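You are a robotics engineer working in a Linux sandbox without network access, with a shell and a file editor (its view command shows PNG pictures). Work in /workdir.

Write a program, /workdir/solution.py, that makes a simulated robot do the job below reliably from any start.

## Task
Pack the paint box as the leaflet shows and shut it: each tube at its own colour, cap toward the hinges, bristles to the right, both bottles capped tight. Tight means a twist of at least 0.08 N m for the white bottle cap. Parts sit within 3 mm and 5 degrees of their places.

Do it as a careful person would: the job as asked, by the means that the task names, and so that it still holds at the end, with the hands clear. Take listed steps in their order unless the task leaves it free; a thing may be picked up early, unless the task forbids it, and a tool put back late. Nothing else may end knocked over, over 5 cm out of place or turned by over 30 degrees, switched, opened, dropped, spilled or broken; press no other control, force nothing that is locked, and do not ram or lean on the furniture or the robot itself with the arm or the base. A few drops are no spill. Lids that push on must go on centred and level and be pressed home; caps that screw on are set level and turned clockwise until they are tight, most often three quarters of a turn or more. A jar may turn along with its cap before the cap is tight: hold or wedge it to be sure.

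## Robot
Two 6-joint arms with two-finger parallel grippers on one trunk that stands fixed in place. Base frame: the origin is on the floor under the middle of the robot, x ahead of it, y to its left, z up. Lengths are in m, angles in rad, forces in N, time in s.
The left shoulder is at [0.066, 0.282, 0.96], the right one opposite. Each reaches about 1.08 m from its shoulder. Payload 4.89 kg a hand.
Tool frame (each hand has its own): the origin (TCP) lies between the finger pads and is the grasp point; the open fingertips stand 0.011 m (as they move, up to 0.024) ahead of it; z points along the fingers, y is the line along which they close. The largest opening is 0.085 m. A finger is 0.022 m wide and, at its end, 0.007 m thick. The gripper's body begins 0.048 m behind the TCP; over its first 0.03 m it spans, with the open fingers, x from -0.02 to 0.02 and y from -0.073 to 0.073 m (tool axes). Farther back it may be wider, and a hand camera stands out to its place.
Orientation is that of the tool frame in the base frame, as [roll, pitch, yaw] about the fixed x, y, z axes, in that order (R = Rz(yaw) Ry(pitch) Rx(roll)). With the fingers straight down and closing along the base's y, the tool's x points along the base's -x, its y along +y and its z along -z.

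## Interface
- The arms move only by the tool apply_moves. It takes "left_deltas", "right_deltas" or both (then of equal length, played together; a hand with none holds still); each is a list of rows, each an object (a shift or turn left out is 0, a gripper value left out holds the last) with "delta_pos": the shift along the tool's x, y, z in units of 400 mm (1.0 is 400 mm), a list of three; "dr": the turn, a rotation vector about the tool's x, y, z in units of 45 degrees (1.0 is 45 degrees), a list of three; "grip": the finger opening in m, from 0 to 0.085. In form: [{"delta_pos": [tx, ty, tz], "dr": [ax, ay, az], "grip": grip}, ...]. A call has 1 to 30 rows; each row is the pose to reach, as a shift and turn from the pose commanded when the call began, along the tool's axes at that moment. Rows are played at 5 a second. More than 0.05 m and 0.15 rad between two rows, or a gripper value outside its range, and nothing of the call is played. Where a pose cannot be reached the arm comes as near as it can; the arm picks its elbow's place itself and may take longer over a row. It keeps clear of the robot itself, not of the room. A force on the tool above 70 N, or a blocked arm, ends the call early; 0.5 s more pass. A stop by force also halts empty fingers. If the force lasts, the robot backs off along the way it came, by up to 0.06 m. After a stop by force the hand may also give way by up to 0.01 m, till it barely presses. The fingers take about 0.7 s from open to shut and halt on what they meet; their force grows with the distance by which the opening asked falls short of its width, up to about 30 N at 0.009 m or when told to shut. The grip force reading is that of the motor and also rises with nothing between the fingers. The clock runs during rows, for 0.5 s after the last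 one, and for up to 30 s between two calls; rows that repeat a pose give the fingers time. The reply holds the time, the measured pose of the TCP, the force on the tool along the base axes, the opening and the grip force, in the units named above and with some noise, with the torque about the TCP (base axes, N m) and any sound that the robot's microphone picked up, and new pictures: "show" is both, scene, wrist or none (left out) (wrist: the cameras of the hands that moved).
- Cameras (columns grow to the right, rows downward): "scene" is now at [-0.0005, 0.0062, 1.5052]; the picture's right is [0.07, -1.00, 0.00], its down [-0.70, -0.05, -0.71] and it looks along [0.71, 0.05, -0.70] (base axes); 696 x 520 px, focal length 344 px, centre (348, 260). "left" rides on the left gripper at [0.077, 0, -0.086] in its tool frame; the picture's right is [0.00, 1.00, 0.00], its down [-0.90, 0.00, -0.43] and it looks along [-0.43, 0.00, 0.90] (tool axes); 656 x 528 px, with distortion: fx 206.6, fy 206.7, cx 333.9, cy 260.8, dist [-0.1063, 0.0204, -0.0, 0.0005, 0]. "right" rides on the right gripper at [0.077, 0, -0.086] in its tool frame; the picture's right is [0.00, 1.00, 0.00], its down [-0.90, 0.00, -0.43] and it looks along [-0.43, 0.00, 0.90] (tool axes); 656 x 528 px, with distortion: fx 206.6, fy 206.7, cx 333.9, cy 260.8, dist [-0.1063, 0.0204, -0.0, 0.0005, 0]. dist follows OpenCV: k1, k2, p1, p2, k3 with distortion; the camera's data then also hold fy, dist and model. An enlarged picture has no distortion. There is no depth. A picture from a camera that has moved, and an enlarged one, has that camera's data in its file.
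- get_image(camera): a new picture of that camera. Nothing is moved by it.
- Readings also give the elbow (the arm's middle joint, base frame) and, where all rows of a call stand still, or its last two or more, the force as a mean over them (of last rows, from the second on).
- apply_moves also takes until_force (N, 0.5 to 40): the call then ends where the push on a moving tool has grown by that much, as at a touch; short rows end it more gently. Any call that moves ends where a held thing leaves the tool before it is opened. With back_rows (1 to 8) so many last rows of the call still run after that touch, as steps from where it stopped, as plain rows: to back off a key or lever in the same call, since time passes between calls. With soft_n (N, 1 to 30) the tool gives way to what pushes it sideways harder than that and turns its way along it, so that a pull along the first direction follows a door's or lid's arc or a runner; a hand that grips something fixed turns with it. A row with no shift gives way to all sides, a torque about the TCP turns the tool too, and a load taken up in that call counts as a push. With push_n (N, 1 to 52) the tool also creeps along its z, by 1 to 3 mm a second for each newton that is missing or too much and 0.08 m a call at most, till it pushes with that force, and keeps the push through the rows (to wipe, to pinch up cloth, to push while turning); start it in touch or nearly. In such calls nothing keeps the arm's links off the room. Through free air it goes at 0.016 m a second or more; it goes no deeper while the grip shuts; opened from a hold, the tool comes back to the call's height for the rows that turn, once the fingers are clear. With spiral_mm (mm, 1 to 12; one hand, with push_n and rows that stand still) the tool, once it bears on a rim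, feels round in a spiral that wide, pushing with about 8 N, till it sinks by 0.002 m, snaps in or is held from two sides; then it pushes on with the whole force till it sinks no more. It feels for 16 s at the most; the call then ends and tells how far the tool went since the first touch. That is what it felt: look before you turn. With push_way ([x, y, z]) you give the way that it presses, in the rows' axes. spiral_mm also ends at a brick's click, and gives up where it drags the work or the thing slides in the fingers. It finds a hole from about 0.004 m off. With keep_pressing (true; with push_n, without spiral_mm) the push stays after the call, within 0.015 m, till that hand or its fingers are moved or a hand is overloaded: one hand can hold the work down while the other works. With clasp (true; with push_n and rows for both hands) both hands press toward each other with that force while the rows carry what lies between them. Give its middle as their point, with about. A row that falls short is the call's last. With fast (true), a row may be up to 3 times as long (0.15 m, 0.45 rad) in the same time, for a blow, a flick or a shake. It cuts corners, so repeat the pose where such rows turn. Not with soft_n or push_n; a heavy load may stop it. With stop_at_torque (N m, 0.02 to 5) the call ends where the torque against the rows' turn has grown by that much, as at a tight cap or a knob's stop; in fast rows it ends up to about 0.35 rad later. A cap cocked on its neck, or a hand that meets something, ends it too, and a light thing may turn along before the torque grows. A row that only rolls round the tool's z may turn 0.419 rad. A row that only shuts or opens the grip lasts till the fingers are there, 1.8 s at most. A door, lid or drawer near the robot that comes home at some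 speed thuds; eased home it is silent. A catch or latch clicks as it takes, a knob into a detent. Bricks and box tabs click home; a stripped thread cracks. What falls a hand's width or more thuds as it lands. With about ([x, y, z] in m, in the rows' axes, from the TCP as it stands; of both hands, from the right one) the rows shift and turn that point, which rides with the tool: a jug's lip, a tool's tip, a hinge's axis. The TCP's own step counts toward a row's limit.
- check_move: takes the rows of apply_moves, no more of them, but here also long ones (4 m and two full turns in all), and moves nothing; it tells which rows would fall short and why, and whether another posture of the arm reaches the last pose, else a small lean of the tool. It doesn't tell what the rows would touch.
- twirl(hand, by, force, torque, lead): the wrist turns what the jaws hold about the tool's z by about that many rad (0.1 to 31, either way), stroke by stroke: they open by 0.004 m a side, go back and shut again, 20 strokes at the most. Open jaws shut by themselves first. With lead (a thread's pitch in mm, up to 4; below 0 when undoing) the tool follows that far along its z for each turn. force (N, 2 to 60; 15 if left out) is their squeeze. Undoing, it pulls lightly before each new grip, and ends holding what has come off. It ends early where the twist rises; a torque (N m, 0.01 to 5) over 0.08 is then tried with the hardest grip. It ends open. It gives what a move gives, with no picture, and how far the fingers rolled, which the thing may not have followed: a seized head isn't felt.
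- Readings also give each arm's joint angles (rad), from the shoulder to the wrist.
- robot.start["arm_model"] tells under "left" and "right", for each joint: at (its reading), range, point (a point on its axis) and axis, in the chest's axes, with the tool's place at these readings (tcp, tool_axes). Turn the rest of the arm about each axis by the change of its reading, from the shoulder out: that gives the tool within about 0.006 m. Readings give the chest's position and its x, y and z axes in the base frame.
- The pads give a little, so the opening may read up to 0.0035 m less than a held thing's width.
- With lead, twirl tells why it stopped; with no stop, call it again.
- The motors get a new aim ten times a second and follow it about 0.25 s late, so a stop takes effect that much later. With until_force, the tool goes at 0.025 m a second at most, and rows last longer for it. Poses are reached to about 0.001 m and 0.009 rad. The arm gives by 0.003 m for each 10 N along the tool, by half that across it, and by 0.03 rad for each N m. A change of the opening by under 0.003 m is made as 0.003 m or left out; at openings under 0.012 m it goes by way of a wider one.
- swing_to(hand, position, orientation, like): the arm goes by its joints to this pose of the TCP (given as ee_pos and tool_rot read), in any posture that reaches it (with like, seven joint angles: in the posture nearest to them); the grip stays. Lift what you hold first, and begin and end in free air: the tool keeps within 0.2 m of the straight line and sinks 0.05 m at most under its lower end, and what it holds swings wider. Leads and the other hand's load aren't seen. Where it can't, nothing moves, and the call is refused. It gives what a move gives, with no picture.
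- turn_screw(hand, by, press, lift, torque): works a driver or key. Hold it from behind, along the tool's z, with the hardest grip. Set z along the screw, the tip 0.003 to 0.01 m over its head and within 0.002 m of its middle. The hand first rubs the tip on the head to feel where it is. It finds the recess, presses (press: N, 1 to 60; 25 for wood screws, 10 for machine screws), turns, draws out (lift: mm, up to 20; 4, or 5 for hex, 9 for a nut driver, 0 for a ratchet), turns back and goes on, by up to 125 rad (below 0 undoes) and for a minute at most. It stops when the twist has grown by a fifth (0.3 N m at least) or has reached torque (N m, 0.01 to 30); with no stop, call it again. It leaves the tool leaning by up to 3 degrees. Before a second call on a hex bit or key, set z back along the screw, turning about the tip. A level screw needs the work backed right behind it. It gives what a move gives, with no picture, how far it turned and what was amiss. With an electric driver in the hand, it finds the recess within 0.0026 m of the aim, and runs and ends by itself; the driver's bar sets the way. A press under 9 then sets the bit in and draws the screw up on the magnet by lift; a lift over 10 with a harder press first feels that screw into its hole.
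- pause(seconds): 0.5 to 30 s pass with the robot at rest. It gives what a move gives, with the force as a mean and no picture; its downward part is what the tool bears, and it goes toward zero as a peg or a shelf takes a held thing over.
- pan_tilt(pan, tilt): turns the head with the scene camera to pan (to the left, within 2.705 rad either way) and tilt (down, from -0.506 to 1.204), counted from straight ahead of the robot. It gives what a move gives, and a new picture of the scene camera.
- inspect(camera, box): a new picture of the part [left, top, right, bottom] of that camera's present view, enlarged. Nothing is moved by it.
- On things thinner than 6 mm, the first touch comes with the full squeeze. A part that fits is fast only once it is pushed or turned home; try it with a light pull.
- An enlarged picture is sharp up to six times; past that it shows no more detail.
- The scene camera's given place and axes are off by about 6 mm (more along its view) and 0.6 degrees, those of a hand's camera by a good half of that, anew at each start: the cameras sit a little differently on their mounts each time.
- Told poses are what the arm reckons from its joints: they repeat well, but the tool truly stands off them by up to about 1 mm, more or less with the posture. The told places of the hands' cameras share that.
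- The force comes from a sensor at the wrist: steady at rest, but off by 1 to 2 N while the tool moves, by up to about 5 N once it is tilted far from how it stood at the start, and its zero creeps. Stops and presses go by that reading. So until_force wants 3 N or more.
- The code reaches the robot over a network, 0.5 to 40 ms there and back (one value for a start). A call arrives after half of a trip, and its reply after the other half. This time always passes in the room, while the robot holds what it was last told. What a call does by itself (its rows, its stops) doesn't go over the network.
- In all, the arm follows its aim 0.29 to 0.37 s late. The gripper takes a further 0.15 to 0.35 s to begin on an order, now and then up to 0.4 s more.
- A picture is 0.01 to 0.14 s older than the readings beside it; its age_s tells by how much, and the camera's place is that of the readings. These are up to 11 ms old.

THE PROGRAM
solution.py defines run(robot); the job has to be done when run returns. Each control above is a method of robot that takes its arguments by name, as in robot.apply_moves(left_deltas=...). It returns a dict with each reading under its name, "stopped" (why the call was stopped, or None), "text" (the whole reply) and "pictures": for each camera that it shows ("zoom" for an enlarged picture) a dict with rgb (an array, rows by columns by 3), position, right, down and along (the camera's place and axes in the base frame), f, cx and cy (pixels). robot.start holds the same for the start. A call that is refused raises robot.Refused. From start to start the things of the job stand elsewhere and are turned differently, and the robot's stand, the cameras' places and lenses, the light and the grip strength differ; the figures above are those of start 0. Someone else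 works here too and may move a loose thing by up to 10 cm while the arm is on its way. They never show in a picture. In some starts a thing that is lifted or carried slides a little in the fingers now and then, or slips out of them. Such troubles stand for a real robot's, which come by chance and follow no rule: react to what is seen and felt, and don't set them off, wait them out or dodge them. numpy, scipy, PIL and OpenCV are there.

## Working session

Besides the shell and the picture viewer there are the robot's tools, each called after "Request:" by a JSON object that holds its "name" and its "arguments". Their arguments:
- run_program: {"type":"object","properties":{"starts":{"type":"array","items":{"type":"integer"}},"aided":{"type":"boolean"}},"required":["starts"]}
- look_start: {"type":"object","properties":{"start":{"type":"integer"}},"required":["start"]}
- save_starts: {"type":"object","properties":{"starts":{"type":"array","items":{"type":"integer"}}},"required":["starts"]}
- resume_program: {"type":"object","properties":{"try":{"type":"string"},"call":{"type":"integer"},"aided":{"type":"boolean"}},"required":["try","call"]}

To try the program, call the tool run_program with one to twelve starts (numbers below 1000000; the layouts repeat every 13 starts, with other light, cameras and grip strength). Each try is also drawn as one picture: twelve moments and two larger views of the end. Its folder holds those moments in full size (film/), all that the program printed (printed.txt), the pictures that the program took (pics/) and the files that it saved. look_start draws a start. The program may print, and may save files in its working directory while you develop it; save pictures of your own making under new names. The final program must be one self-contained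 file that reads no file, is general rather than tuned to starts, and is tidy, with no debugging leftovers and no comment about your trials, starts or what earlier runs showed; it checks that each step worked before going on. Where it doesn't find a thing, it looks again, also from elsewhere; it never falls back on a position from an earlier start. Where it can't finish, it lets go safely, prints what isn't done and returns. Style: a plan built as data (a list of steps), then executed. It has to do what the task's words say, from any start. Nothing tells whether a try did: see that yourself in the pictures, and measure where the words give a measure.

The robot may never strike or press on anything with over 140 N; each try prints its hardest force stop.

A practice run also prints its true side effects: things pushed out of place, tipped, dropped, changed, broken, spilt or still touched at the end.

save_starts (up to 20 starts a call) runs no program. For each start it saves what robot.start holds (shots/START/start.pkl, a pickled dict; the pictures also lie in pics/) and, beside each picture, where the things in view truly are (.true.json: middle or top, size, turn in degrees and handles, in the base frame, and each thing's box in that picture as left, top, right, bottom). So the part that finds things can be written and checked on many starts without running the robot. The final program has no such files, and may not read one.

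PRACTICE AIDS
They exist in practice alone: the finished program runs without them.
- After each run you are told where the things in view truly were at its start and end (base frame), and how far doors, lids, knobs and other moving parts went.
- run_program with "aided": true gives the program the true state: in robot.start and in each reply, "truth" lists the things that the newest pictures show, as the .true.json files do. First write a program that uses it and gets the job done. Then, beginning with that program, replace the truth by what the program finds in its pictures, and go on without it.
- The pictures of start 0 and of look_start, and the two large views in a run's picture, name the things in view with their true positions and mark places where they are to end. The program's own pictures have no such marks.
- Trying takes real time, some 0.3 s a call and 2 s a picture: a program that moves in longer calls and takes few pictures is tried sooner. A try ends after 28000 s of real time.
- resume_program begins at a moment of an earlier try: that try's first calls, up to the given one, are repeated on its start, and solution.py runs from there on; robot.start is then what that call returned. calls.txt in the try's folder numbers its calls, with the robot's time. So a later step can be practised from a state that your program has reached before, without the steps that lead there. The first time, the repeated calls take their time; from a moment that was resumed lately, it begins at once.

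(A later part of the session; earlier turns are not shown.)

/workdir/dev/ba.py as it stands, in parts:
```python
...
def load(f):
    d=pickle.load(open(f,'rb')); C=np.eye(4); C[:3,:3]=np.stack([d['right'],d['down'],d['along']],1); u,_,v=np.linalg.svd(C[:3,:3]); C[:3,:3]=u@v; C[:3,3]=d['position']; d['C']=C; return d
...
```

Request:
{"name": "run_program", "arguments": {"starts": [0,1,3,4,5,6,7,8,9,10,11,12], "aided": true}}

```text
start 0: the program ran to its end; ended at 11 s after 14 calls; force stops 0; side effects: none; picture: runs/009_start0/film.png
truly, at the start (base frame, m): walnut paint box middle [0.829, 0.086, 0.771], turned -93.0 degrees; small white paint tube middle [0.909, 0.419, 0.758], turned -88.0 degrees; small yellow paint tube middle [0.766, 0.366, 0.758], turned -88.0 degrees; small ochre paint tube middle [0.902, 0.297, 0.758], turned -93.0 degrees; small orange paint tube middle [0.773, 0.488, 0.758], turned -98.0 degrees; small crimson paint tube middle [0.905, 0.358, 0.758], turned -98.0 degrees; small violet paint tube middle [0.762, 0.305, 0.758], turned -98.0 degrees; small blue paint tube middle [0.769, 0.427, 0.758], turned -93.0 degrees; small umber paint tube middle [0.913, 0.48, 0.758], turned -93.0 degrees; tube keeper bar middle [0.654, 0.077, 0.757], turned -82.0 degrees; box divider middle [0.886, -0.313, 0.767], turned -93.0 degrees; box dipper middle [0.815, -0.402, 0.755], turned 122.0 degrees; square medium bottle middle [0.921, -0.135, 0.777], turned -93.0 degrees; square medium bottle middle [0.958, -0.206, 0.777], turned -133.0 degrees; short black brush middle [0.681, -0.211, 0.768], turned -93.0 degrees; short black brush middle [0.721, -0.213, 0.768], turned -93.0 degrees
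truly, at the end (base frame, m): walnut paint box middle [0.829, 0.086, 0.771], turned -93.0 degrees; small white paint tube middle [0.909, 0.419, 0.758], turned -88.0 degrees; small yellow paint tube middle [0.766, 0.366, 0.758], turned -88.0 degrees; small ochre paint tube middle [0.902, 0.297, 0.758], turned -93.0 degrees; small orange paint tube middle [0.773, 0.488, 0.758], turned -98.0 degrees; small crimson paint tube middle [0.905, 0.358, 0.758], turned -98.0 degrees; small violet paint tube middle [0.762, 0.305, 0.758], turned -98.0 degrees; small blue paint tube middle [0.769, 0.427, 0.758], turned -93.0 degrees; small umber paint tube middle [0.913, 0.48, 0.758], turned -93.0 degrees; tube keeper bar middle [0.654, 0.077, 0.757], turned -82.0 degrees; box divider middle [0.886, -0.313, 0.767], turned -93.0 degrees; box dipper middle [0.815, -0.402, 0.755], turned 122.0 degrees; square medium bottle middle [0.921, -0.135, 0.777], turned -93.0 degrees; square medium bottle middle [0.958, -0.206, 0.777], turned -133.0 degrees; short black brush middle [0.681, -0.211, 0.768], turned -93.0 degrees; short black brush middle [0.721, -0.213, 0.768], turned -93.0 degrees

start 1: the program ran to its end; ended at 11 s after 14 calls; force stops 0; side effects: none; picture: runs/009_start1/film.png
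truly, at the start (base frame, m): walnut paint box middle [0.822, 0.012, 0.771], turned -91.0 degrees; small white paint tube middle [0.891, 0.347, 0.758], turned -86.0 degrees; small yellow paint tube middle [0.75, 0.29, 0.758], turned -86.0 degrees; small ochre paint tube middle [0.888, 0.225, 0.758], turned -91.0 degrees; small orange paint tube middle [0.753, 0.412, 0.758], turned -96.0 degrees; small crimson paint tube middle [0.89, 0.286, 0.758], turned -96.0 degrees; small violet paint tube middle [0.748, 0.229, 0.758], turned -96.0 degrees; small blue paint tube middle [0.751, 0.351, 0.758], turned -91.0 degrees; small umber paint tube middle [0.909, 0.46, 0.746], turned 105.0 degrees; tube keeper bar middle [0.663, 0.101, 0.759], turned -93.0 degrees; box divider middle [0.893, -0.385, 0.767], turned -91.0 degrees; box dipper middle [0.936, -0.472, 0.755], turned 53.0 degrees; square medium bottle middle [0.902, -0.219, 0.777], turned -121.0 degrees; square medium bottle middle [0.91, -0.324, 0.777], turned -166.0 degrees; short black brush middle [0.685, -0.29, 0.768], turned -91.0 degrees; short black brush middle [0.725, -0.291, 0.768], turned -91.0 degrees
truly, at the end (base frame, m): walnut paint box middle [0.822, 0.012, 0.771], turned -91.0 degrees; small white paint tube middle [0.891, 0.347, 0.758], turned -86.0 degrees; small yellow paint tube middle [0.75, 0.29, 0.758], turned -86.0 degrees; small ochre paint tube middle [0.888, 0.225, 0.758], turned -91.0 degrees; small orange paint tube middle [0.753, 0.412, 0.758], turned -96.0 degrees; small crimson paint tube middle [0.89, 0.286, 0.758], turned -96.0 degrees; small violet paint tube middle [0.748, 0.229, 0.758], turned -96.0 degrees; small blue paint tube middle [0.751, 0.351, 0.758], turned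 -91.0 degrees; small umber paint tube middle [0.909, 0.46, 0.746], turned 105.0 degrees; tube keeper bar middle [0.663, 0.101, 0.759], turned -93.0 degrees; box divider middle [0.893, -0.385, 0.767], turned -91.0 degrees; box dipper middle [0.936, -0.472, 0.755], turned 53.0 degrees; square medium bottle middle [0.902, -0.219, 0.777], turned -121.0 degrees; square medium bottle middle [0.91, -0.324, 0.777], turned -166.0 degrees; short black brush middle [0.685, -0.29, 0.768], turned -91.0 degrees; short black brush middle [0.725, -0.291, 0.768], turned -91.0 degrees

start 3: the program ran to its end; ended at 11 s after 14 calls; force stops 0; side effects: none; picture: runs/009_start3/film.png
truly, at the start (base frame, m): walnut paint box middle [0.813, 0.015, 0.771], turned -88.0 degrees; small white paint tube middle [0.864, 0.354, 0.758], turned -83.0 degrees; small yellow paint tube middle [0.726, 0.289, 0.758], turned -83.0 degrees; small ochre paint tube middle [0.867, 0.232, 0.758], turned -88.0 degrees; small orange paint tube middle [0.722, 0.41, 0.758], turned -93.0 degrees; small crimson paint tube middle [0.865, 0.292, 0.758], turned -93.0 degrees; small violet paint tube middle [0.727, 0.228, 0.758], turned -93.0 degrees; small blue paint tube middle [0.724, 0.35, 0.758], turned -88.0 degrees; small umber paint tube middle [0.862, 0.414, 0.758], turned -88.0 degrees; tube keeper bar middle [0.665, 0.011, 0.759], turned -88.0 degrees; box divider middle [0.904, -0.378, 0.767], turned -88.0 degrees; box dipper middle [0.612, -0.262, 0.756], turned -89.0 degrees; square medium bottle middle [0.924, -0.197, 0.777], turned -88.0 degrees; square medium bottle middle [0.967, -0.28, 0.777], turned 13.0 degrees; short black brush middle [0.692, -0.294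, 0.768], turned -88.0 degrees; short black brush middle [0.732, -0.293, 0.768], turned -88.0 degrees
truly, at the end (base frame, m): walnut paint box middle [0.813, 0.015, 0.771], turned -88.0 degrees; small white paint tube middle [0.864, 0.354, 0.758], turned -83.0 degrees; small yellow paint tube middle [0.726, 0.289, 0.758], turned -83.0 degrees; small ochre paint tube middle [0.867, 0.232, 0.758], turned -88.0 degrees; small orange paint tube middle [0.722, 0.41, 0.758], turned -93.0 degrees; small crimson paint tube middle [0.865, 0.292, 0.758], turned -93.0 degrees; small violet paint tube middle [0.727, 0.228, 0.758], turned -93.0 degrees; small blue paint tube middle [0.724, 0.35, 0.758], turned -88.0 degrees; small umber paint tube middle [0.862, 0.414, 0.758], turned -88.0 degrees; tube keeper bar middle [0.665, 0.011, 0.759], turned -88.0 degrees; box divider middle [0.904, -0.378, 0.767], turned -88.0 degrees; box dipper middle [0.612, -0.262, 0.756], turned -89.0 degrees; square medium bottle middle [0.924, -0.197, 0.777], turned -88.0 degrees; square medium bottle middle [0.967, -0.28, 0.777], turned 13.0 degrees; short black brush middle [0.692, -0.294, 0.768], turned -88.0 degrees; short black brush middle [0.732, -0.293, 0.768], turned -88.0 degrees

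start 4: the program ran to its end; ended at 12 s after 14 calls; force stops 0; side effects: none; picture: runs/009_start4/film.png
truly, at the start (base frame, m): walnut paint box middle [0.829, 0.116, 0.771], turned -92.0 degrees; small white paint tube middle [0.9, 0.451, 0.758], turned -87.0 degrees; small yellow paint tube middle [0.758, 0.395, 0.758], turned -87.0 degrees; small ochre paint tube middle [0.896, 0.329, 0.758], turned -92.0 degrees; small orange paint tube middle [0.762, 0.517, 0.758], turned -97.0 degrees; small crimson paint tube middle [0.898, 0.39, 0.758], turned -97.0 degrees; small violet paint tube middle [0.756, 0.334, 0.758], turned -97.0 degrees; small blue paint tube middle [0.76, 0.456, 0.758], turned -92.0 degrees; small umber paint tube middle [0.902, 0.512, 0.758], turned -92.0 degrees; tube keeper bar middle [0.67, 0.103, 0.759], turned 81.0 degrees; box divider middle [0.896, -0.281, 0.767], turned -92.0 degrees; box dipper middle [0.61, -0.232, 0.755], turned 35.0 degrees; square medium bottle middle [0.927, -0.102, 0.777], turned -92.0 degrees; square medium bottle middle [0.924, -0.18, 0.777], turned 17.0 degrees; short black brush middle [0.689, -0.184, 0.768], turned -92.0 degrees; short black brush middle [0.729, -0.186, 0.768], turned -92.0 degrees
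truly, at the end (base frame, m): walnut paint box middle [0.829, 0.116, 0.771], turned -92.0 degrees; small white paint tube middle [0.9, 0.451, 0.758], turned -87.0 degrees; small yellow paint tube middle [0.758, 0.395, 0.758], turned -87.0 degrees; small ochre paint tube middle [0.896, 0.329, 0.758], turned -92.0 degrees; small orange paint tube middle [0.762, 0.517, 0.758], turned -97.0 degrees; small crimson paint tube middle [0.898, 0.39, 0.758], turned -97.0 degrees; small violet paint tube middle [0.756, 0.334, 0.758], turned -97.0 degrees; tube keeper bar middle [0.67, 0.103, 0.759], turned 81.0 degrees; box divider middle [0.896, -0.281, 0.767], turned -92.0 degrees; box dipper middle [0.61, -0.232, 0.755], turned 35.0 degrees; square medium bottle middle [0.927, -0.102, 0.777], turned -92.0 degrees; square medium bottle middle [0.924, -0.18, 0.777], turned 17.0 degrees; short black brush middle [0.689, -0.184, 0.768], turned -92.0 degrees; short black brush middle [0.729, -0.186, 0.768], turned -92.0 degrees; short black brush middle [0.769, -0.187, 0.768], turned -92.0 degrees; white bottle cap middle [0.81, -0.079, 0.759], turned -22.0 degrees

start 5: the program ran to its end; ended at 11 s after 14 calls; force stops 0; side effects: none; picture: runs/009_start5/film.png
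truly, at the start (base frame, m): walnut paint box middle [0.825, 0.01, 0.771], turned -90.0 degrees; small white paint tube middle [0.885, 0.347, 0.758], turned -85.0 degrees; small yellow paint tube middle [0.745, 0.286, 0.758], turned -85.0 degrees; small ochre paint tube middle [0.885, 0.225, 0.758], turned -90.0 degrees; small orange paint tube middle [0.745, 0.408, 0.758], turned -95.0 degrees; small crimson paint tube middle [0.885, 0.286, 0.758], turned -95.0 degrees; small violet paint tube middle [0.745, 0.225, 0.758], turned -95.0 degrees; small blue paint tube middle [0.745, 0.347, 0.758], turned -90.0 degrees; small umber paint tube middle [0.885, 0.408, 0.758], turned -90.0 degrees; tube keeper bar middle [0.677, 0.01, 0.759], turned -90.0 degrees; box divider middle [0.905, -0.385, 0.767], turned -90.0 degrees; box dipper middle [0.894, -0.315, 0.767], turned -177.0 degrees; square medium bottle middle [0.93, -0.205, 0.777], turned -90.0 degrees; square medium bottle middle [1.012, -0.347, 0.765], turned -135.0 degrees; short black brush middle [0.695, -0.295, 0.768], turned -90.0 degrees; short black brush middle [0.735, -0.295, 0.768], turned -90.0 degrees
truly, at the end (base frame, m): walnut paint box middle [0.825, 0.01, 0.771], turned -90.0 degrees; small white paint tube middle [0.885, 0.347, 0.758], turned -85.0 degrees; small yellow paint tube middle [0.745, 0.286, 0.758], turned -85.0 degrees; small ochre paint tube middle [0.885, 0.225, 0.758], turned -90.0 degrees; small orange paint tube middle [0.745, 0.408, 0.758], turned -95.0 degrees; small crimson paint tube middle [0.885, 0.286, 0.758], turned -95.0 degrees; small violet paint tube middle [0.745, 0.225, 0.758], turned -95.0 degrees; small blue paint tube middle [0.745, 0.347, 0.758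], turned -90.0 degrees; small umber paint tube middle [0.885, 0.408, 0.758], turned -90.0 degrees; tube keeper bar middle [0.677, 0.01, 0.759], turned -90.0 degrees; box divider middle [0.905, -0.385, 0.767], turned -90.0 degrees; box dipper middle [0.894, -0.315, 0.767], turned -177.0 degrees; square medium bottle middle [0.93, -0.205, 0.777], turned -90.0 degrees; square medium bottle middle [1.012, -0.347, 0.765], turned -135.0 degrees; short black brush middle [0.695, -0.295, 0.768], turned -90.0 degrees; short black brush middle [0.735, -0.295, 0.768], turned -90.0 degrees

start 6: the program ran to its end; ended at 11 s after 14 calls; force stops 0; side effects: none; picture: runs/009_start6/film.png
truly, at the start (base frame, m): walnut paint box middle [0.825, -0.04, 0.771], turned -90.0 degrees; small white paint tube middle [0.886, 0.297, 0.758], turned -85.0 degrees; small yellow paint tube middle [0.746, 0.236, 0.758], turned -85.0 degrees; small ochre paint tube middle [0.886, 0.175, 0.758], turned -90.0 degrees; small orange paint tube middle [0.746, 0.358, 0.758], turned -95.0 degrees; small crimson paint tube middle [0.886, 0.236, 0.758], turned -95.0 degrees; small violet paint tube middle [0.746, 0.175, 0.758], turned -95.0 degrees; small blue paint tube middle [0.746, 0.297, 0.758], turned -90.0 degrees; small umber paint tube middle [0.886, 0.358, 0.758], turned -90.0 degrees; tube keeper bar middle [0.677, -0.04, 0.759], turned -90.0 degrees; box divider middle [0.905, -0.435, 0.767], turned -90.0 degrees; box dipper middle [0.639, -0.342, 0.755], turned 178.0 degrees; square medium bottle middle [0.945, -0.246, 0.777], turned -38.0 degrees; square medium bottle middle [0.957, -0.394, 0.777], turned 46.0 degrees; short black brush middle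 [0.695, -0.345, 0.768], turned -90.0 degrees; short black brush middle [0.735, -0.345, 0.768], turned -90.0 degrees
truly, at the end (base frame, m): walnut paint box middle [0.825, -0.04, 0.771], turned -90.0 degrees; small white paint tube middle [0.886, 0.297, 0.758], turned -85.0 degrees; small yellow paint tube middle [0.746, 0.236, 0.758], turned -85.0 degrees; small ochre paint tube middle [0.886, 0.175, 0.758], turned -90.0 degrees; small orange paint tube middle [0.746, 0.358, 0.758], turned -95.0 degrees; small crimson paint tube middle [0.886, 0.236, 0.758], turned -95.0 degrees; small violet paint tube middle [0.746, 0.175, 0.758], turned -95.0 degrees; small blue paint tube middle [0.746, 0.297, 0.758], turned -90.0 degrees; small umber paint tube middle [0.886, 0.358, 0.758], turned -90.0 degrees; tube keeper bar middle [0.677, -0.04, 0.759], turned -90.0 degrees; box divider middle [0.905, -0.435, 0.767], turned -90.0 degrees; box dipper middle [0.639, -0.342, 0.755], turned 178.0 degrees; square medium bottle middle [0.945, -0.246, 0.777], turned -38.0 degrees; square medium bottle middle [0.957, -0.394, 0.777], turned 46.0 degrees; short black brush middle [0.695, -0.345, 0.768], turned -90.0 degrees; short black brush middle [0.735, -0.345, 0.768], turned -90.0 degrees

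start 7: the program ran to its end; ended at 11 s after 14 calls; force stops 0; side effects: none; picture: runs/009_start7/film.png
truly, at the start (base frame, m): walnut paint box middle [0.834, 0.073, 0.771], turned -91.0 degrees; small white paint tube middle [0.898, 0.41, 0.758], turned -86.0 degrees; small yellow paint tube middle [0.757, 0.35, 0.758], turned -86.0 degrees; small ochre paint tube middle [0.896, 0.287, 0.758], turned -91.0 degrees; small orange paint tube middle [0.758, 0.472, 0.758], turned -96.0 degrees; small crimson paint tube middle [0.897, 0.348, 0.758], turned -96.0 degrees; small violet paint tube middle [0.756, 0.289, 0.758], turned -96.0 degrees; small blue paint tube middle [0.758, 0.411, 0.758], turned -91.0 degrees; small umber paint tube middle [0.898, 0.47, 0.758], turned -91.0 degrees; tube keeper bar middle [0.645, 0.195, 0.746], turned 93.0 degrees; box divider middle [0.91, -0.323, 0.767], turned -91.0 degrees; box dipper middle [0.967, -0.248, 0.767], turned -90.0 degrees; square medium bottle middle [0.937, -0.143, 0.777], turned -91.0 degrees; square medium bottle middle [0.912, -0.229, 0.777], turned -121.0 degrees; short black brush middle [0.701, -0.231, 0.768], turned -91.0 degrees; short black brush middle [0.741, -0.231, 0.768], turned -91.0 degrees
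truly, at the end (base frame, m): walnut paint box middle [0.834, 0.073, 0.771], turned -91.0 degrees; small white paint tube middle [0.898, 0.41, 0.758], turned -86.0 degrees; small yellow paint tube middle [0.757, 0.35, 0.758], turned -86.0 degrees; small ochre paint tube middle [0.896, 0.287, 0.758], turned -91.0 degrees; small orange paint tube middle [0.758, 0.472, 0.758], turned -96.0 degrees; small crimson paint tube middle [0.897, 0.348, 0.758], turned -96.0 degrees; small violet paint tube middle [0.756, 0.289, 0.758], turned -96.0 degrees; small blue paint tube middle [0.758, 0.411, 0.758], turned -91.0 degrees; small umber paint tube middle [0.898, 0.47, 0.758], turned -91.0 degrees; tube keeper bar middle [0.645, 0.195, 0.746], turned 93.0 degrees; box divider middle [0.91, -0.323, 0.767], turned -91.0 degrees; box dipper middle [0.967, -0.248, 0.767], turned -90.0 degrees; square medium bottle middle [0.937, -0.143, 0.777], turned -91.0 degrees; square medium bottle middle [0.912, -0.229, 0.777], turned -121.0 degrees; short black brush middle [0.701, -0.231, 0.768], turned -91.0 degrees; short black brush middle [0.741, -0.231, 0.768], turned -91.0 degrees

start 8: the program ran to its end; ended at 11 s after 14 calls; force stops 0; side effects: none; picture: runs/009_start8/film.png
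truly, at the start (base frame, m): walnut paint box middle [0.848, 0.098, 0.771], turned 93.0 degrees; small white paint tube middle [0.899, 0.448, 0.758], turned -86.0 degrees; small yellow paint tube middle [0.758, 0.39, 0.758], turned -86.0 degrees; small ochre paint tube middle [0.896, 0.326, 0.758], turned -91.0 degrees; small orange paint tube middle [0.76, 0.512, 0.758], turned -96.0 degrees; small crimson paint tube middle [0.898, 0.387, 0.758], turned -96.0 degrees; small violet paint tube middle [0.756, 0.329, 0.758], turned -96.0 degrees; small blue paint tube middle [0.759, 0.451, 0.758], turned -91.0 degrees; small umber paint tube middle [0.9, 0.509, 0.758], turned -91.0 degrees; tube keeper bar middle [0.683, 0.116, 0.759], turned -91.0 degrees; box divider middle [0.901, -0.285, 0.767], turned -91.0 degrees; box dipper middle [0.895, -0.23, 0.767], turned -27.0 degrees; square medium bottle middle [1.03, -0.096, 0.756], turned -65.0 degrees; square medium bottle middle [0.908, -0.168, 0.777], turned 158.0 degrees; short black brush middle [0.694, -0.19, 0.768], turned -91.0 degrees; short black brush middle [0.734, -0.191, 0.768], turned -91.0 degrees
truly, at the end (base frame, m): walnut paint box middle [0.848, 0.098, 0.771], turned 93.0 degrees; small white paint tube middle [0.899, 0.448, 0.758], turned -86.0 degrees; small yellow paint tube middle [0.758, 0.39, 0.758], turned -86.0 degrees; small ochre paint tube middle [0.896, 0.326, 0.758], turned -91.0 degrees; small orange paint tube middle [0.76, 0.512, 0.758], turned -96.0 degrees; small crimson paint tube middle [0.898, 0.387, 0.758], turned -96.0 degrees; small violet paint tube middle [0.756, 0.329, 0.758], turned -96.0 degrees; small blue paint tube middle [0.759, 0.451, 0.758], turned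 -91.0 degrees; small umber paint tube middle [0.9, 0.509, 0.758], turned -91.0 degrees; tube keeper bar middle [0.683, 0.116, 0.759], turned -91.0 degrees; box divider middle [0.901, -0.285, 0.767], turned -91.0 degrees; box dipper middle [0.895, -0.23, 0.767], turned -27.0 degrees; square medium bottle middle [1.03, -0.096, 0.756], turned -65.0 degrees; square medium bottle middle [0.908, -0.168, 0.777], turned 158.0 degrees; short black brush middle [0.694, -0.19, 0.768], turned -91.0 degrees; short black brush middle [0.734, -0.191, 0.768], turned -91.0 degrees

start 9: the program ran to its end; ended at 10 s after 14 calls; force stops 0; side effects: none; picture: runs/009_start9/film.png
truly, at the start (base frame, m): walnut paint box middle [0.834, 0.009, 0.771], turned -91.0 degrees; small white paint tube middle [0.902, 0.344, 0.758], turned -86.0 degrees; small yellow paint tube middle [0.761, 0.286, 0.758], turned -86.0 degrees; small ochre paint tube middle [0.899, 0.222, 0.758], turned -91.0 degrees; small orange paint tube middle [0.763, 0.408, 0.758], turned -96.0 degrees; small crimson paint tube middle [0.901, 0.283, 0.758], turned -96.0 degrees; small violet paint tube middle [0.759, 0.225, 0.758], turned -96.0 degrees; small blue paint tube middle [0.762, 0.347, 0.758], turned -91.0 degrees; small umber paint tube middle [0.903, 0.405, 0.758], turned -91.0 degrees; tube keeper bar middle [0.66, -0.029, 0.757], turned -102.0 degrees; box divider middle [0.906, -0.388, 0.767], turned -91.0 degrees; box dipper middle [0.807, -0.439, 0.76], turned 24.0 degrees; square medium bottle middle [0.935, -0.208, 0.777], turned -91.0 degrees; square medium bottle middle [0.974, -0.279, 0.777], turned -34.0 degrees; short black brush middle [0.698, -0.293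, 0.768], turned -91.0 degrees; short black brush middle [0.738, -0.294, 0.768], turned -91.0 degrees
truly, at the end (base frame, m): walnut paint box middle [0.834, 0.009, 0.771], turned -91.0 degrees; small white paint tube middle [0.902, 0.344, 0.758], turned -86.0 degrees; small yellow paint tube middle [0.761, 0.286, 0.758], turned -86.0 degrees; small ochre paint tube middle [0.899, 0.222, 0.758], turned -91.0 degrees; small orange paint tube middle [0.763, 0.408, 0.758], turned -96.0 degrees; small crimson paint tube middle [0.901, 0.283, 0.758], turned -96.0 degrees; small violet paint tube middle [0.759, 0.225, 0.758], turned -96.0 degrees; small blue paint tube middle [0.762, 0.347, 0.758], turned -91.0 degrees; small umber paint tube middle [0.903, 0.405, 0.758], turned -91.0 degrees; tube keeper bar middle [0.66, -0.029, 0.757], turned -102.0 degrees; box divider middle [0.906, -0.388, 0.767], turned -91.0 degrees; box dipper middle [0.807, -0.439, 0.76], turned 24.0 degrees; square medium bottle middle [0.935, -0.208, 0.777], turned -91.0 degrees; square medium bottle middle [0.974, -0.279, 0.777], turned -34.0 degrees; short black brush middle [0.698, -0.293, 0.768], turned -91.0 degrees; short black brush middle [0.738, -0.294, 0.768], turned -91.0 degrees

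start 10: the program ran to its end; ended at 11 s after 14 calls; force stops 0; side effects: none; picture: runs/009_start10/film.png
truly, at the start (base frame, m): walnut paint box middle [0.795, -0.066, 0.771], turned -95.0 degrees; small white paint tube middle [0.883, 0.265, 0.758], turned -90.0 degrees; small yellow paint tube middle [0.738, 0.216, 0.758], turned -90.0 degrees; small ochre paint tube middle [0.873, 0.144, 0.758], turned -95.0 degrees; small orange paint tube middle [0.748, 0.337, 0.758], turned -100.0 degrees; small crimson paint tube middle [0.878, 0.204, 0.758], turned -100.0 degrees; small violet paint tube middle [0.733, 0.155, 0.758], turned -100.0 degrees; small blue paint tube middle [0.743, 0.277, 0.758], turned -95.0 degrees; small umber paint tube middle [0.888, 0.326, 0.758], turned -95.0 degrees; tube keeper bar middle [0.648, -0.054, 0.759], turned -95.0 degrees; box divider middle [0.843, -0.466, 0.767], turned -95.0 degrees; box dipper middle [0.844, -0.391, 0.767], turned -93.0 degrees; square medium bottle middle [0.925, -0.273, 0.777], turned -130.0 degrees; square medium bottle middle [0.972, -0.35, 0.756], turned -68.0 degrees; short black brush middle [0.641, -0.359, 0.768], turned -95.0 degrees; short black brush middle [0.681, -0.362, 0.768], turned -95.0 degrees
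truly, at the end (base frame, m): walnut paint box middle [0.795, -0.066, 0.771], turned -95.0 degrees; small white paint tube middle [0.883, 0.265, 0.758], turned -90.0 degrees; small yellow paint tube middle [0.738, 0.216, 0.758], turned -90.0 degrees; small ochre paint tube middle [0.873, 0.144, 0.758], turned -95.0 degrees; small orange paint tube middle [0.748, 0.337, 0.758], turned -100.0 degrees; small crimson paint tube middle [0.878, 0.204, 0.758], turned -100.0 degrees; small violet paint tube middle [0.733, 0.155, 0.758], turned -100.0 degrees; small blue paint tube middle [0.743, 0.277, 0.758], turned -95.0 degrees; small umber paint tube middle [0.888, 0.326, 0.758], turned -95.0 degrees; tube keeper bar middle [0.648, -0.054, 0.759], turned -95.0 degrees; box divider middle [0.843, -0.466, 0.767], turned -95.0 degrees; box dipper middle [0.844, -0.391, 0.767], turned -93.0 degrees; square medium bottle middle [0.925, -0.273, 0.777], turned -130.0 degrees; square medium bottle middle [0.972, -0.35, 0.756], turned -68.0 degrees; short black brush middle [0.641, -0.359, 0.768], turned -95.0 degrees; short black brush middle [0.681, -0.362, 0.768], turned -95.0 degrees

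start 11: the program ran to its end; ended at 11 s after 14 calls; force stops 0; side effects: none; picture: runs/009_start11/film.png
truly, at the start (base frame, m): walnut paint box middle [0.871, 0.023, 0.771], turned 87.0 degrees; small white paint tube middle [0.9, 0.361, 0.758], turned -86.0 degrees; small yellow paint tube middle [0.759, 0.302, 0.758], turned -86.0 degrees; small ochre paint tube middle [0.898, 0.239, 0.758], turned -91.0 degrees; small orange paint tube middle [0.761, 0.424, 0.758], turned -96.0 degrees; small crimson paint tube middle [0.899, 0.299, 0.758], turned -96.0 degrees; small violet paint tube middle [0.758, 0.241, 0.758], turned -96.0 degrees; small blue paint tube middle [0.76, 0.363, 0.758], turned -91.0 degrees; small umber paint tube middle [0.901, 0.422, 0.758], turned -91.0 degrees; tube keeper bar middle [0.686, 0.027, 0.759], turned -91.0 degrees; box divider middle [0.907, -0.372, 0.767], turned -91.0 degrees; box dipper middle [0.937, -0.317, 0.767], turned -96.0 degrees; square medium bottle middle [0.91, -0.2, 0.777], turned -76.0 degrees; square medium bottle middle [0.934, -0.252, 0.777], turned -91.0 degrees; short black brush middle [0.699, -0.278, 0.768], turned -91.0 degrees; short black brush middle [0.739, -0.279, 0.768], turned -91.0 degrees
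truly, at the end (base frame, m): walnut paint box middle [0.871, 0.023, 0.771], turned 87.0 degrees; small white paint tube middle [0.9, 0.361, 0.758], turned -86.0 degrees; small yellow paint tube middle [0.759, 0.302, 0.758], turned -86.0 degrees; small ochre paint tube middle [0.898, 0.239, 0.758], turned -91.0 degrees; small orange paint tube middle [0.761, 0.424, 0.758], turned -96.0 degrees; small crimson paint tube middle [0.899, 0.299, 0.758], turned -96.0 degrees; small violet paint tube middle [0.758, 0.241, 0.758], turned -96.0 degrees; small blue paint tube middle [0.76, 0.363, 0.758], turned -91.0 degrees; small umber paint tube middle [0.901, 0.422, 0.758], turned -91.0 degrees; tube keeper bar middle [0.686, 0.027, 0.759], turned -91.0 degrees; box divider middle [0.907, -0.372, 0.767], turned -91.0 degrees; box dipper middle [0.937, -0.317, 0.767], turned -96.0 degrees; square medium bottle middle [0.91, -0.2, 0.777], turned -76.0 degrees; square medium bottle middle [0.934, -0.252, 0.777], turned -91.0 degrees; short black brush middle [0.699, -0.278, 0.768], turned -91.0 degrees; short black brush middle [0.739, -0.279, 0.768], turned -91.0 degrees

start 12: the program ran to its end; ended at 11 s after 14 calls; force stops 0; side effects: none; picture: runs/009_start12/film.png
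truly, at the start (base frame, m): walnut paint box middle [0.868, -0.008, 0.771], turned 91.0 degrees; small white paint tube middle [0.89, 0.351, 0.758], turned -85.0 degrees; small yellow paint tube middle [0.75, 0.29, 0.758], turned -85.0 degrees; small ochre paint tube middle [0.89, 0.229, 0.758], turned -90.0 degrees; small orange paint tube middle [0.749, 0.412, 0.758], turned -95.0 degrees; small crimson paint tube middle [0.89, 0.29, 0.758], turned -95.0 degrees; small violet paint tube middle [0.75, 0.229, 0.758], turned -95.0 degrees; small blue paint tube middle [0.75, 0.351, 0.758], turned -90.0 degrees; small umber paint tube middle [0.889, 0.412, 0.758], turned -90.0 degrees; tube keeper bar middle [0.649, -0.002, 0.756], turned 74.0 degrees; box divider middle [0.911, -0.381, 0.767], turned -90.0 degrees; box dipper middle [0.621, -0.328, 0.755], turned 67.0 degrees; square medium bottle middle [0.935, -0.201, 0.777], turned -90.0 degrees; square medium bottle middle [0.948, -0.304, 0.777], turned 52.0 degrees; short black brush middle [0.7, -0.291, 0.768], turned -90.0 degrees; short black brush middle [0.74, -0.291, 0.768], turned -90.0 degrees
truly, at the end (base frame, m): walnut paint box middle [0.868, -0.008, 0.771], turned 91.0 degrees; small white paint tube middle [0.89, 0.351, 0.758], turned -85.0 degrees; small yellow paint tube middle [0.75, 0.29, 0.758], turned -85.0 degrees; small ochre paint tube middle [0.89, 0.229, 0.758], turned -90.0 degrees; small orange paint tube middle [0.749, 0.412, 0.758], turned -95.0 degrees; small crimson paint tube middle [0.89, 0.29, 0.758], turned -95.0 degrees; small violet paint tube middle [0.75, 0.229, 0.758], turned -95.0 degrees; small blue paint tube middle [0.75, 0.351, 0.758], turned -90.0 degrees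; small umber paint tube middle [0.889, 0.412, 0.758], turned -90.0 degrees; tube keeper bar middle [0.649, -0.002, 0.756], turned 74.0 degrees; box divider middle [0.911, -0.381, 0.767], turned -90.0 degrees; box dipper middle [0.621, -0.328, 0.755], turned 67.0 degrees; square medium bottle middle [0.935, -0.201, 0.777], turned -90.0 degrees; square medium bottle middle [0.948, -0.304, 0.777], turned 52.0 degrees; short black brush middle [0.7, -0.291, 0.768], turned -90.0 degrees; short black brush middle [0.74, -0.291, 0.768], turned -90.0 degrees
```

```bash
cd /workdir; ls -la --time-style=full-iso runs | tail -15
```

```text
drwxr-xr-x  4 agent agent 4096 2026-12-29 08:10:33.044739394 +0000 007_start2
drwxr-xr-x  4 agent agent 4096 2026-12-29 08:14:02.784749421 +0000 008_start11
drwxr-xr-x  4 agent agent 4096 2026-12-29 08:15:43.116754217 +0000 008_start2
drwxr-xr-x  4 agent agent 4096 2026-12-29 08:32:15.520801660 +0000 009_start0
drwxr-xr-x  4 agent agent 4096 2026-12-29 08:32:18.104801784 +0000 009_start1
drwxr-xr-x  4 agent agent 4096 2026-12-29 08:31:33.724799662 +0000 009_start10
drwxr-xr-x  4 agent agent 4096 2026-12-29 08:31:32.692799613 +0000 009_start11
drwxr-xr-x  4 agent agent 4096 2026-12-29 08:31:33.360799645 +0000 009_start12
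drwxr-xr-x  4 agent agent 4096 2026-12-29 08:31:54.571976489 +0000 009_start3
drwxr-xr-x  4 agent agent 4096 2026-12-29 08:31:56.808800766 +0000 009_start4
drwxr-xr-x  4 agent agent 4096 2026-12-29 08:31:33.684799660 +0000 009_start5
drwxr-xr-x  4 agent agent 4096 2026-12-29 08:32:16.680801716 +0000 009_start6
drwxr-xr-x  4 agent agent 4096 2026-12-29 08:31:56.988800775 +0000 009_start7
drwxr-xr-x  4 agent agent 4096 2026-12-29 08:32:14.420801608 +0000 009_start8
drwxr-xr-x  4 agent agent 4096 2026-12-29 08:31:55.044800682 +0000 009_start9
```

```bash
cd /workdir
cat > dev/pk2png.py <<'EOF'
import sys,pickle,cv2,numpy as np
out,cols,sc=sys.argv[1],int(sys.argv[2]),float(sys.argv[3]); ims=[]
for f in sys.argv[4:]:
    im=pickle.load(open(f,'rb'))['rgb'][::-1,::-1,::-1].copy(); im=cv2.resize(im,(int(656*sc),int(528*sc)),interpolation=cv2.INTER_AREA)
    cv2.putText(im,'/'.join(f.split('/')[-2:])[-28:],(3,14),0,0.45,(0,255,255),1); ims.append(im)
while len(ims)%cols: ims.append(ims[0]*0)
cv2.imwrite(out,np.vstack([np.hstack(ims[i:i+cols]) for i in range(0,len(ims),cols)]))
EOF
python dev/pk2png.py tmp/a.png 3 0.8 runs/009_start8/{s0l,s1l,s2r,s3r,yl,pr}.pkl runs/009_start3/{s0l,s2r,s3r}.pkl
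```

```text
(no output)
```

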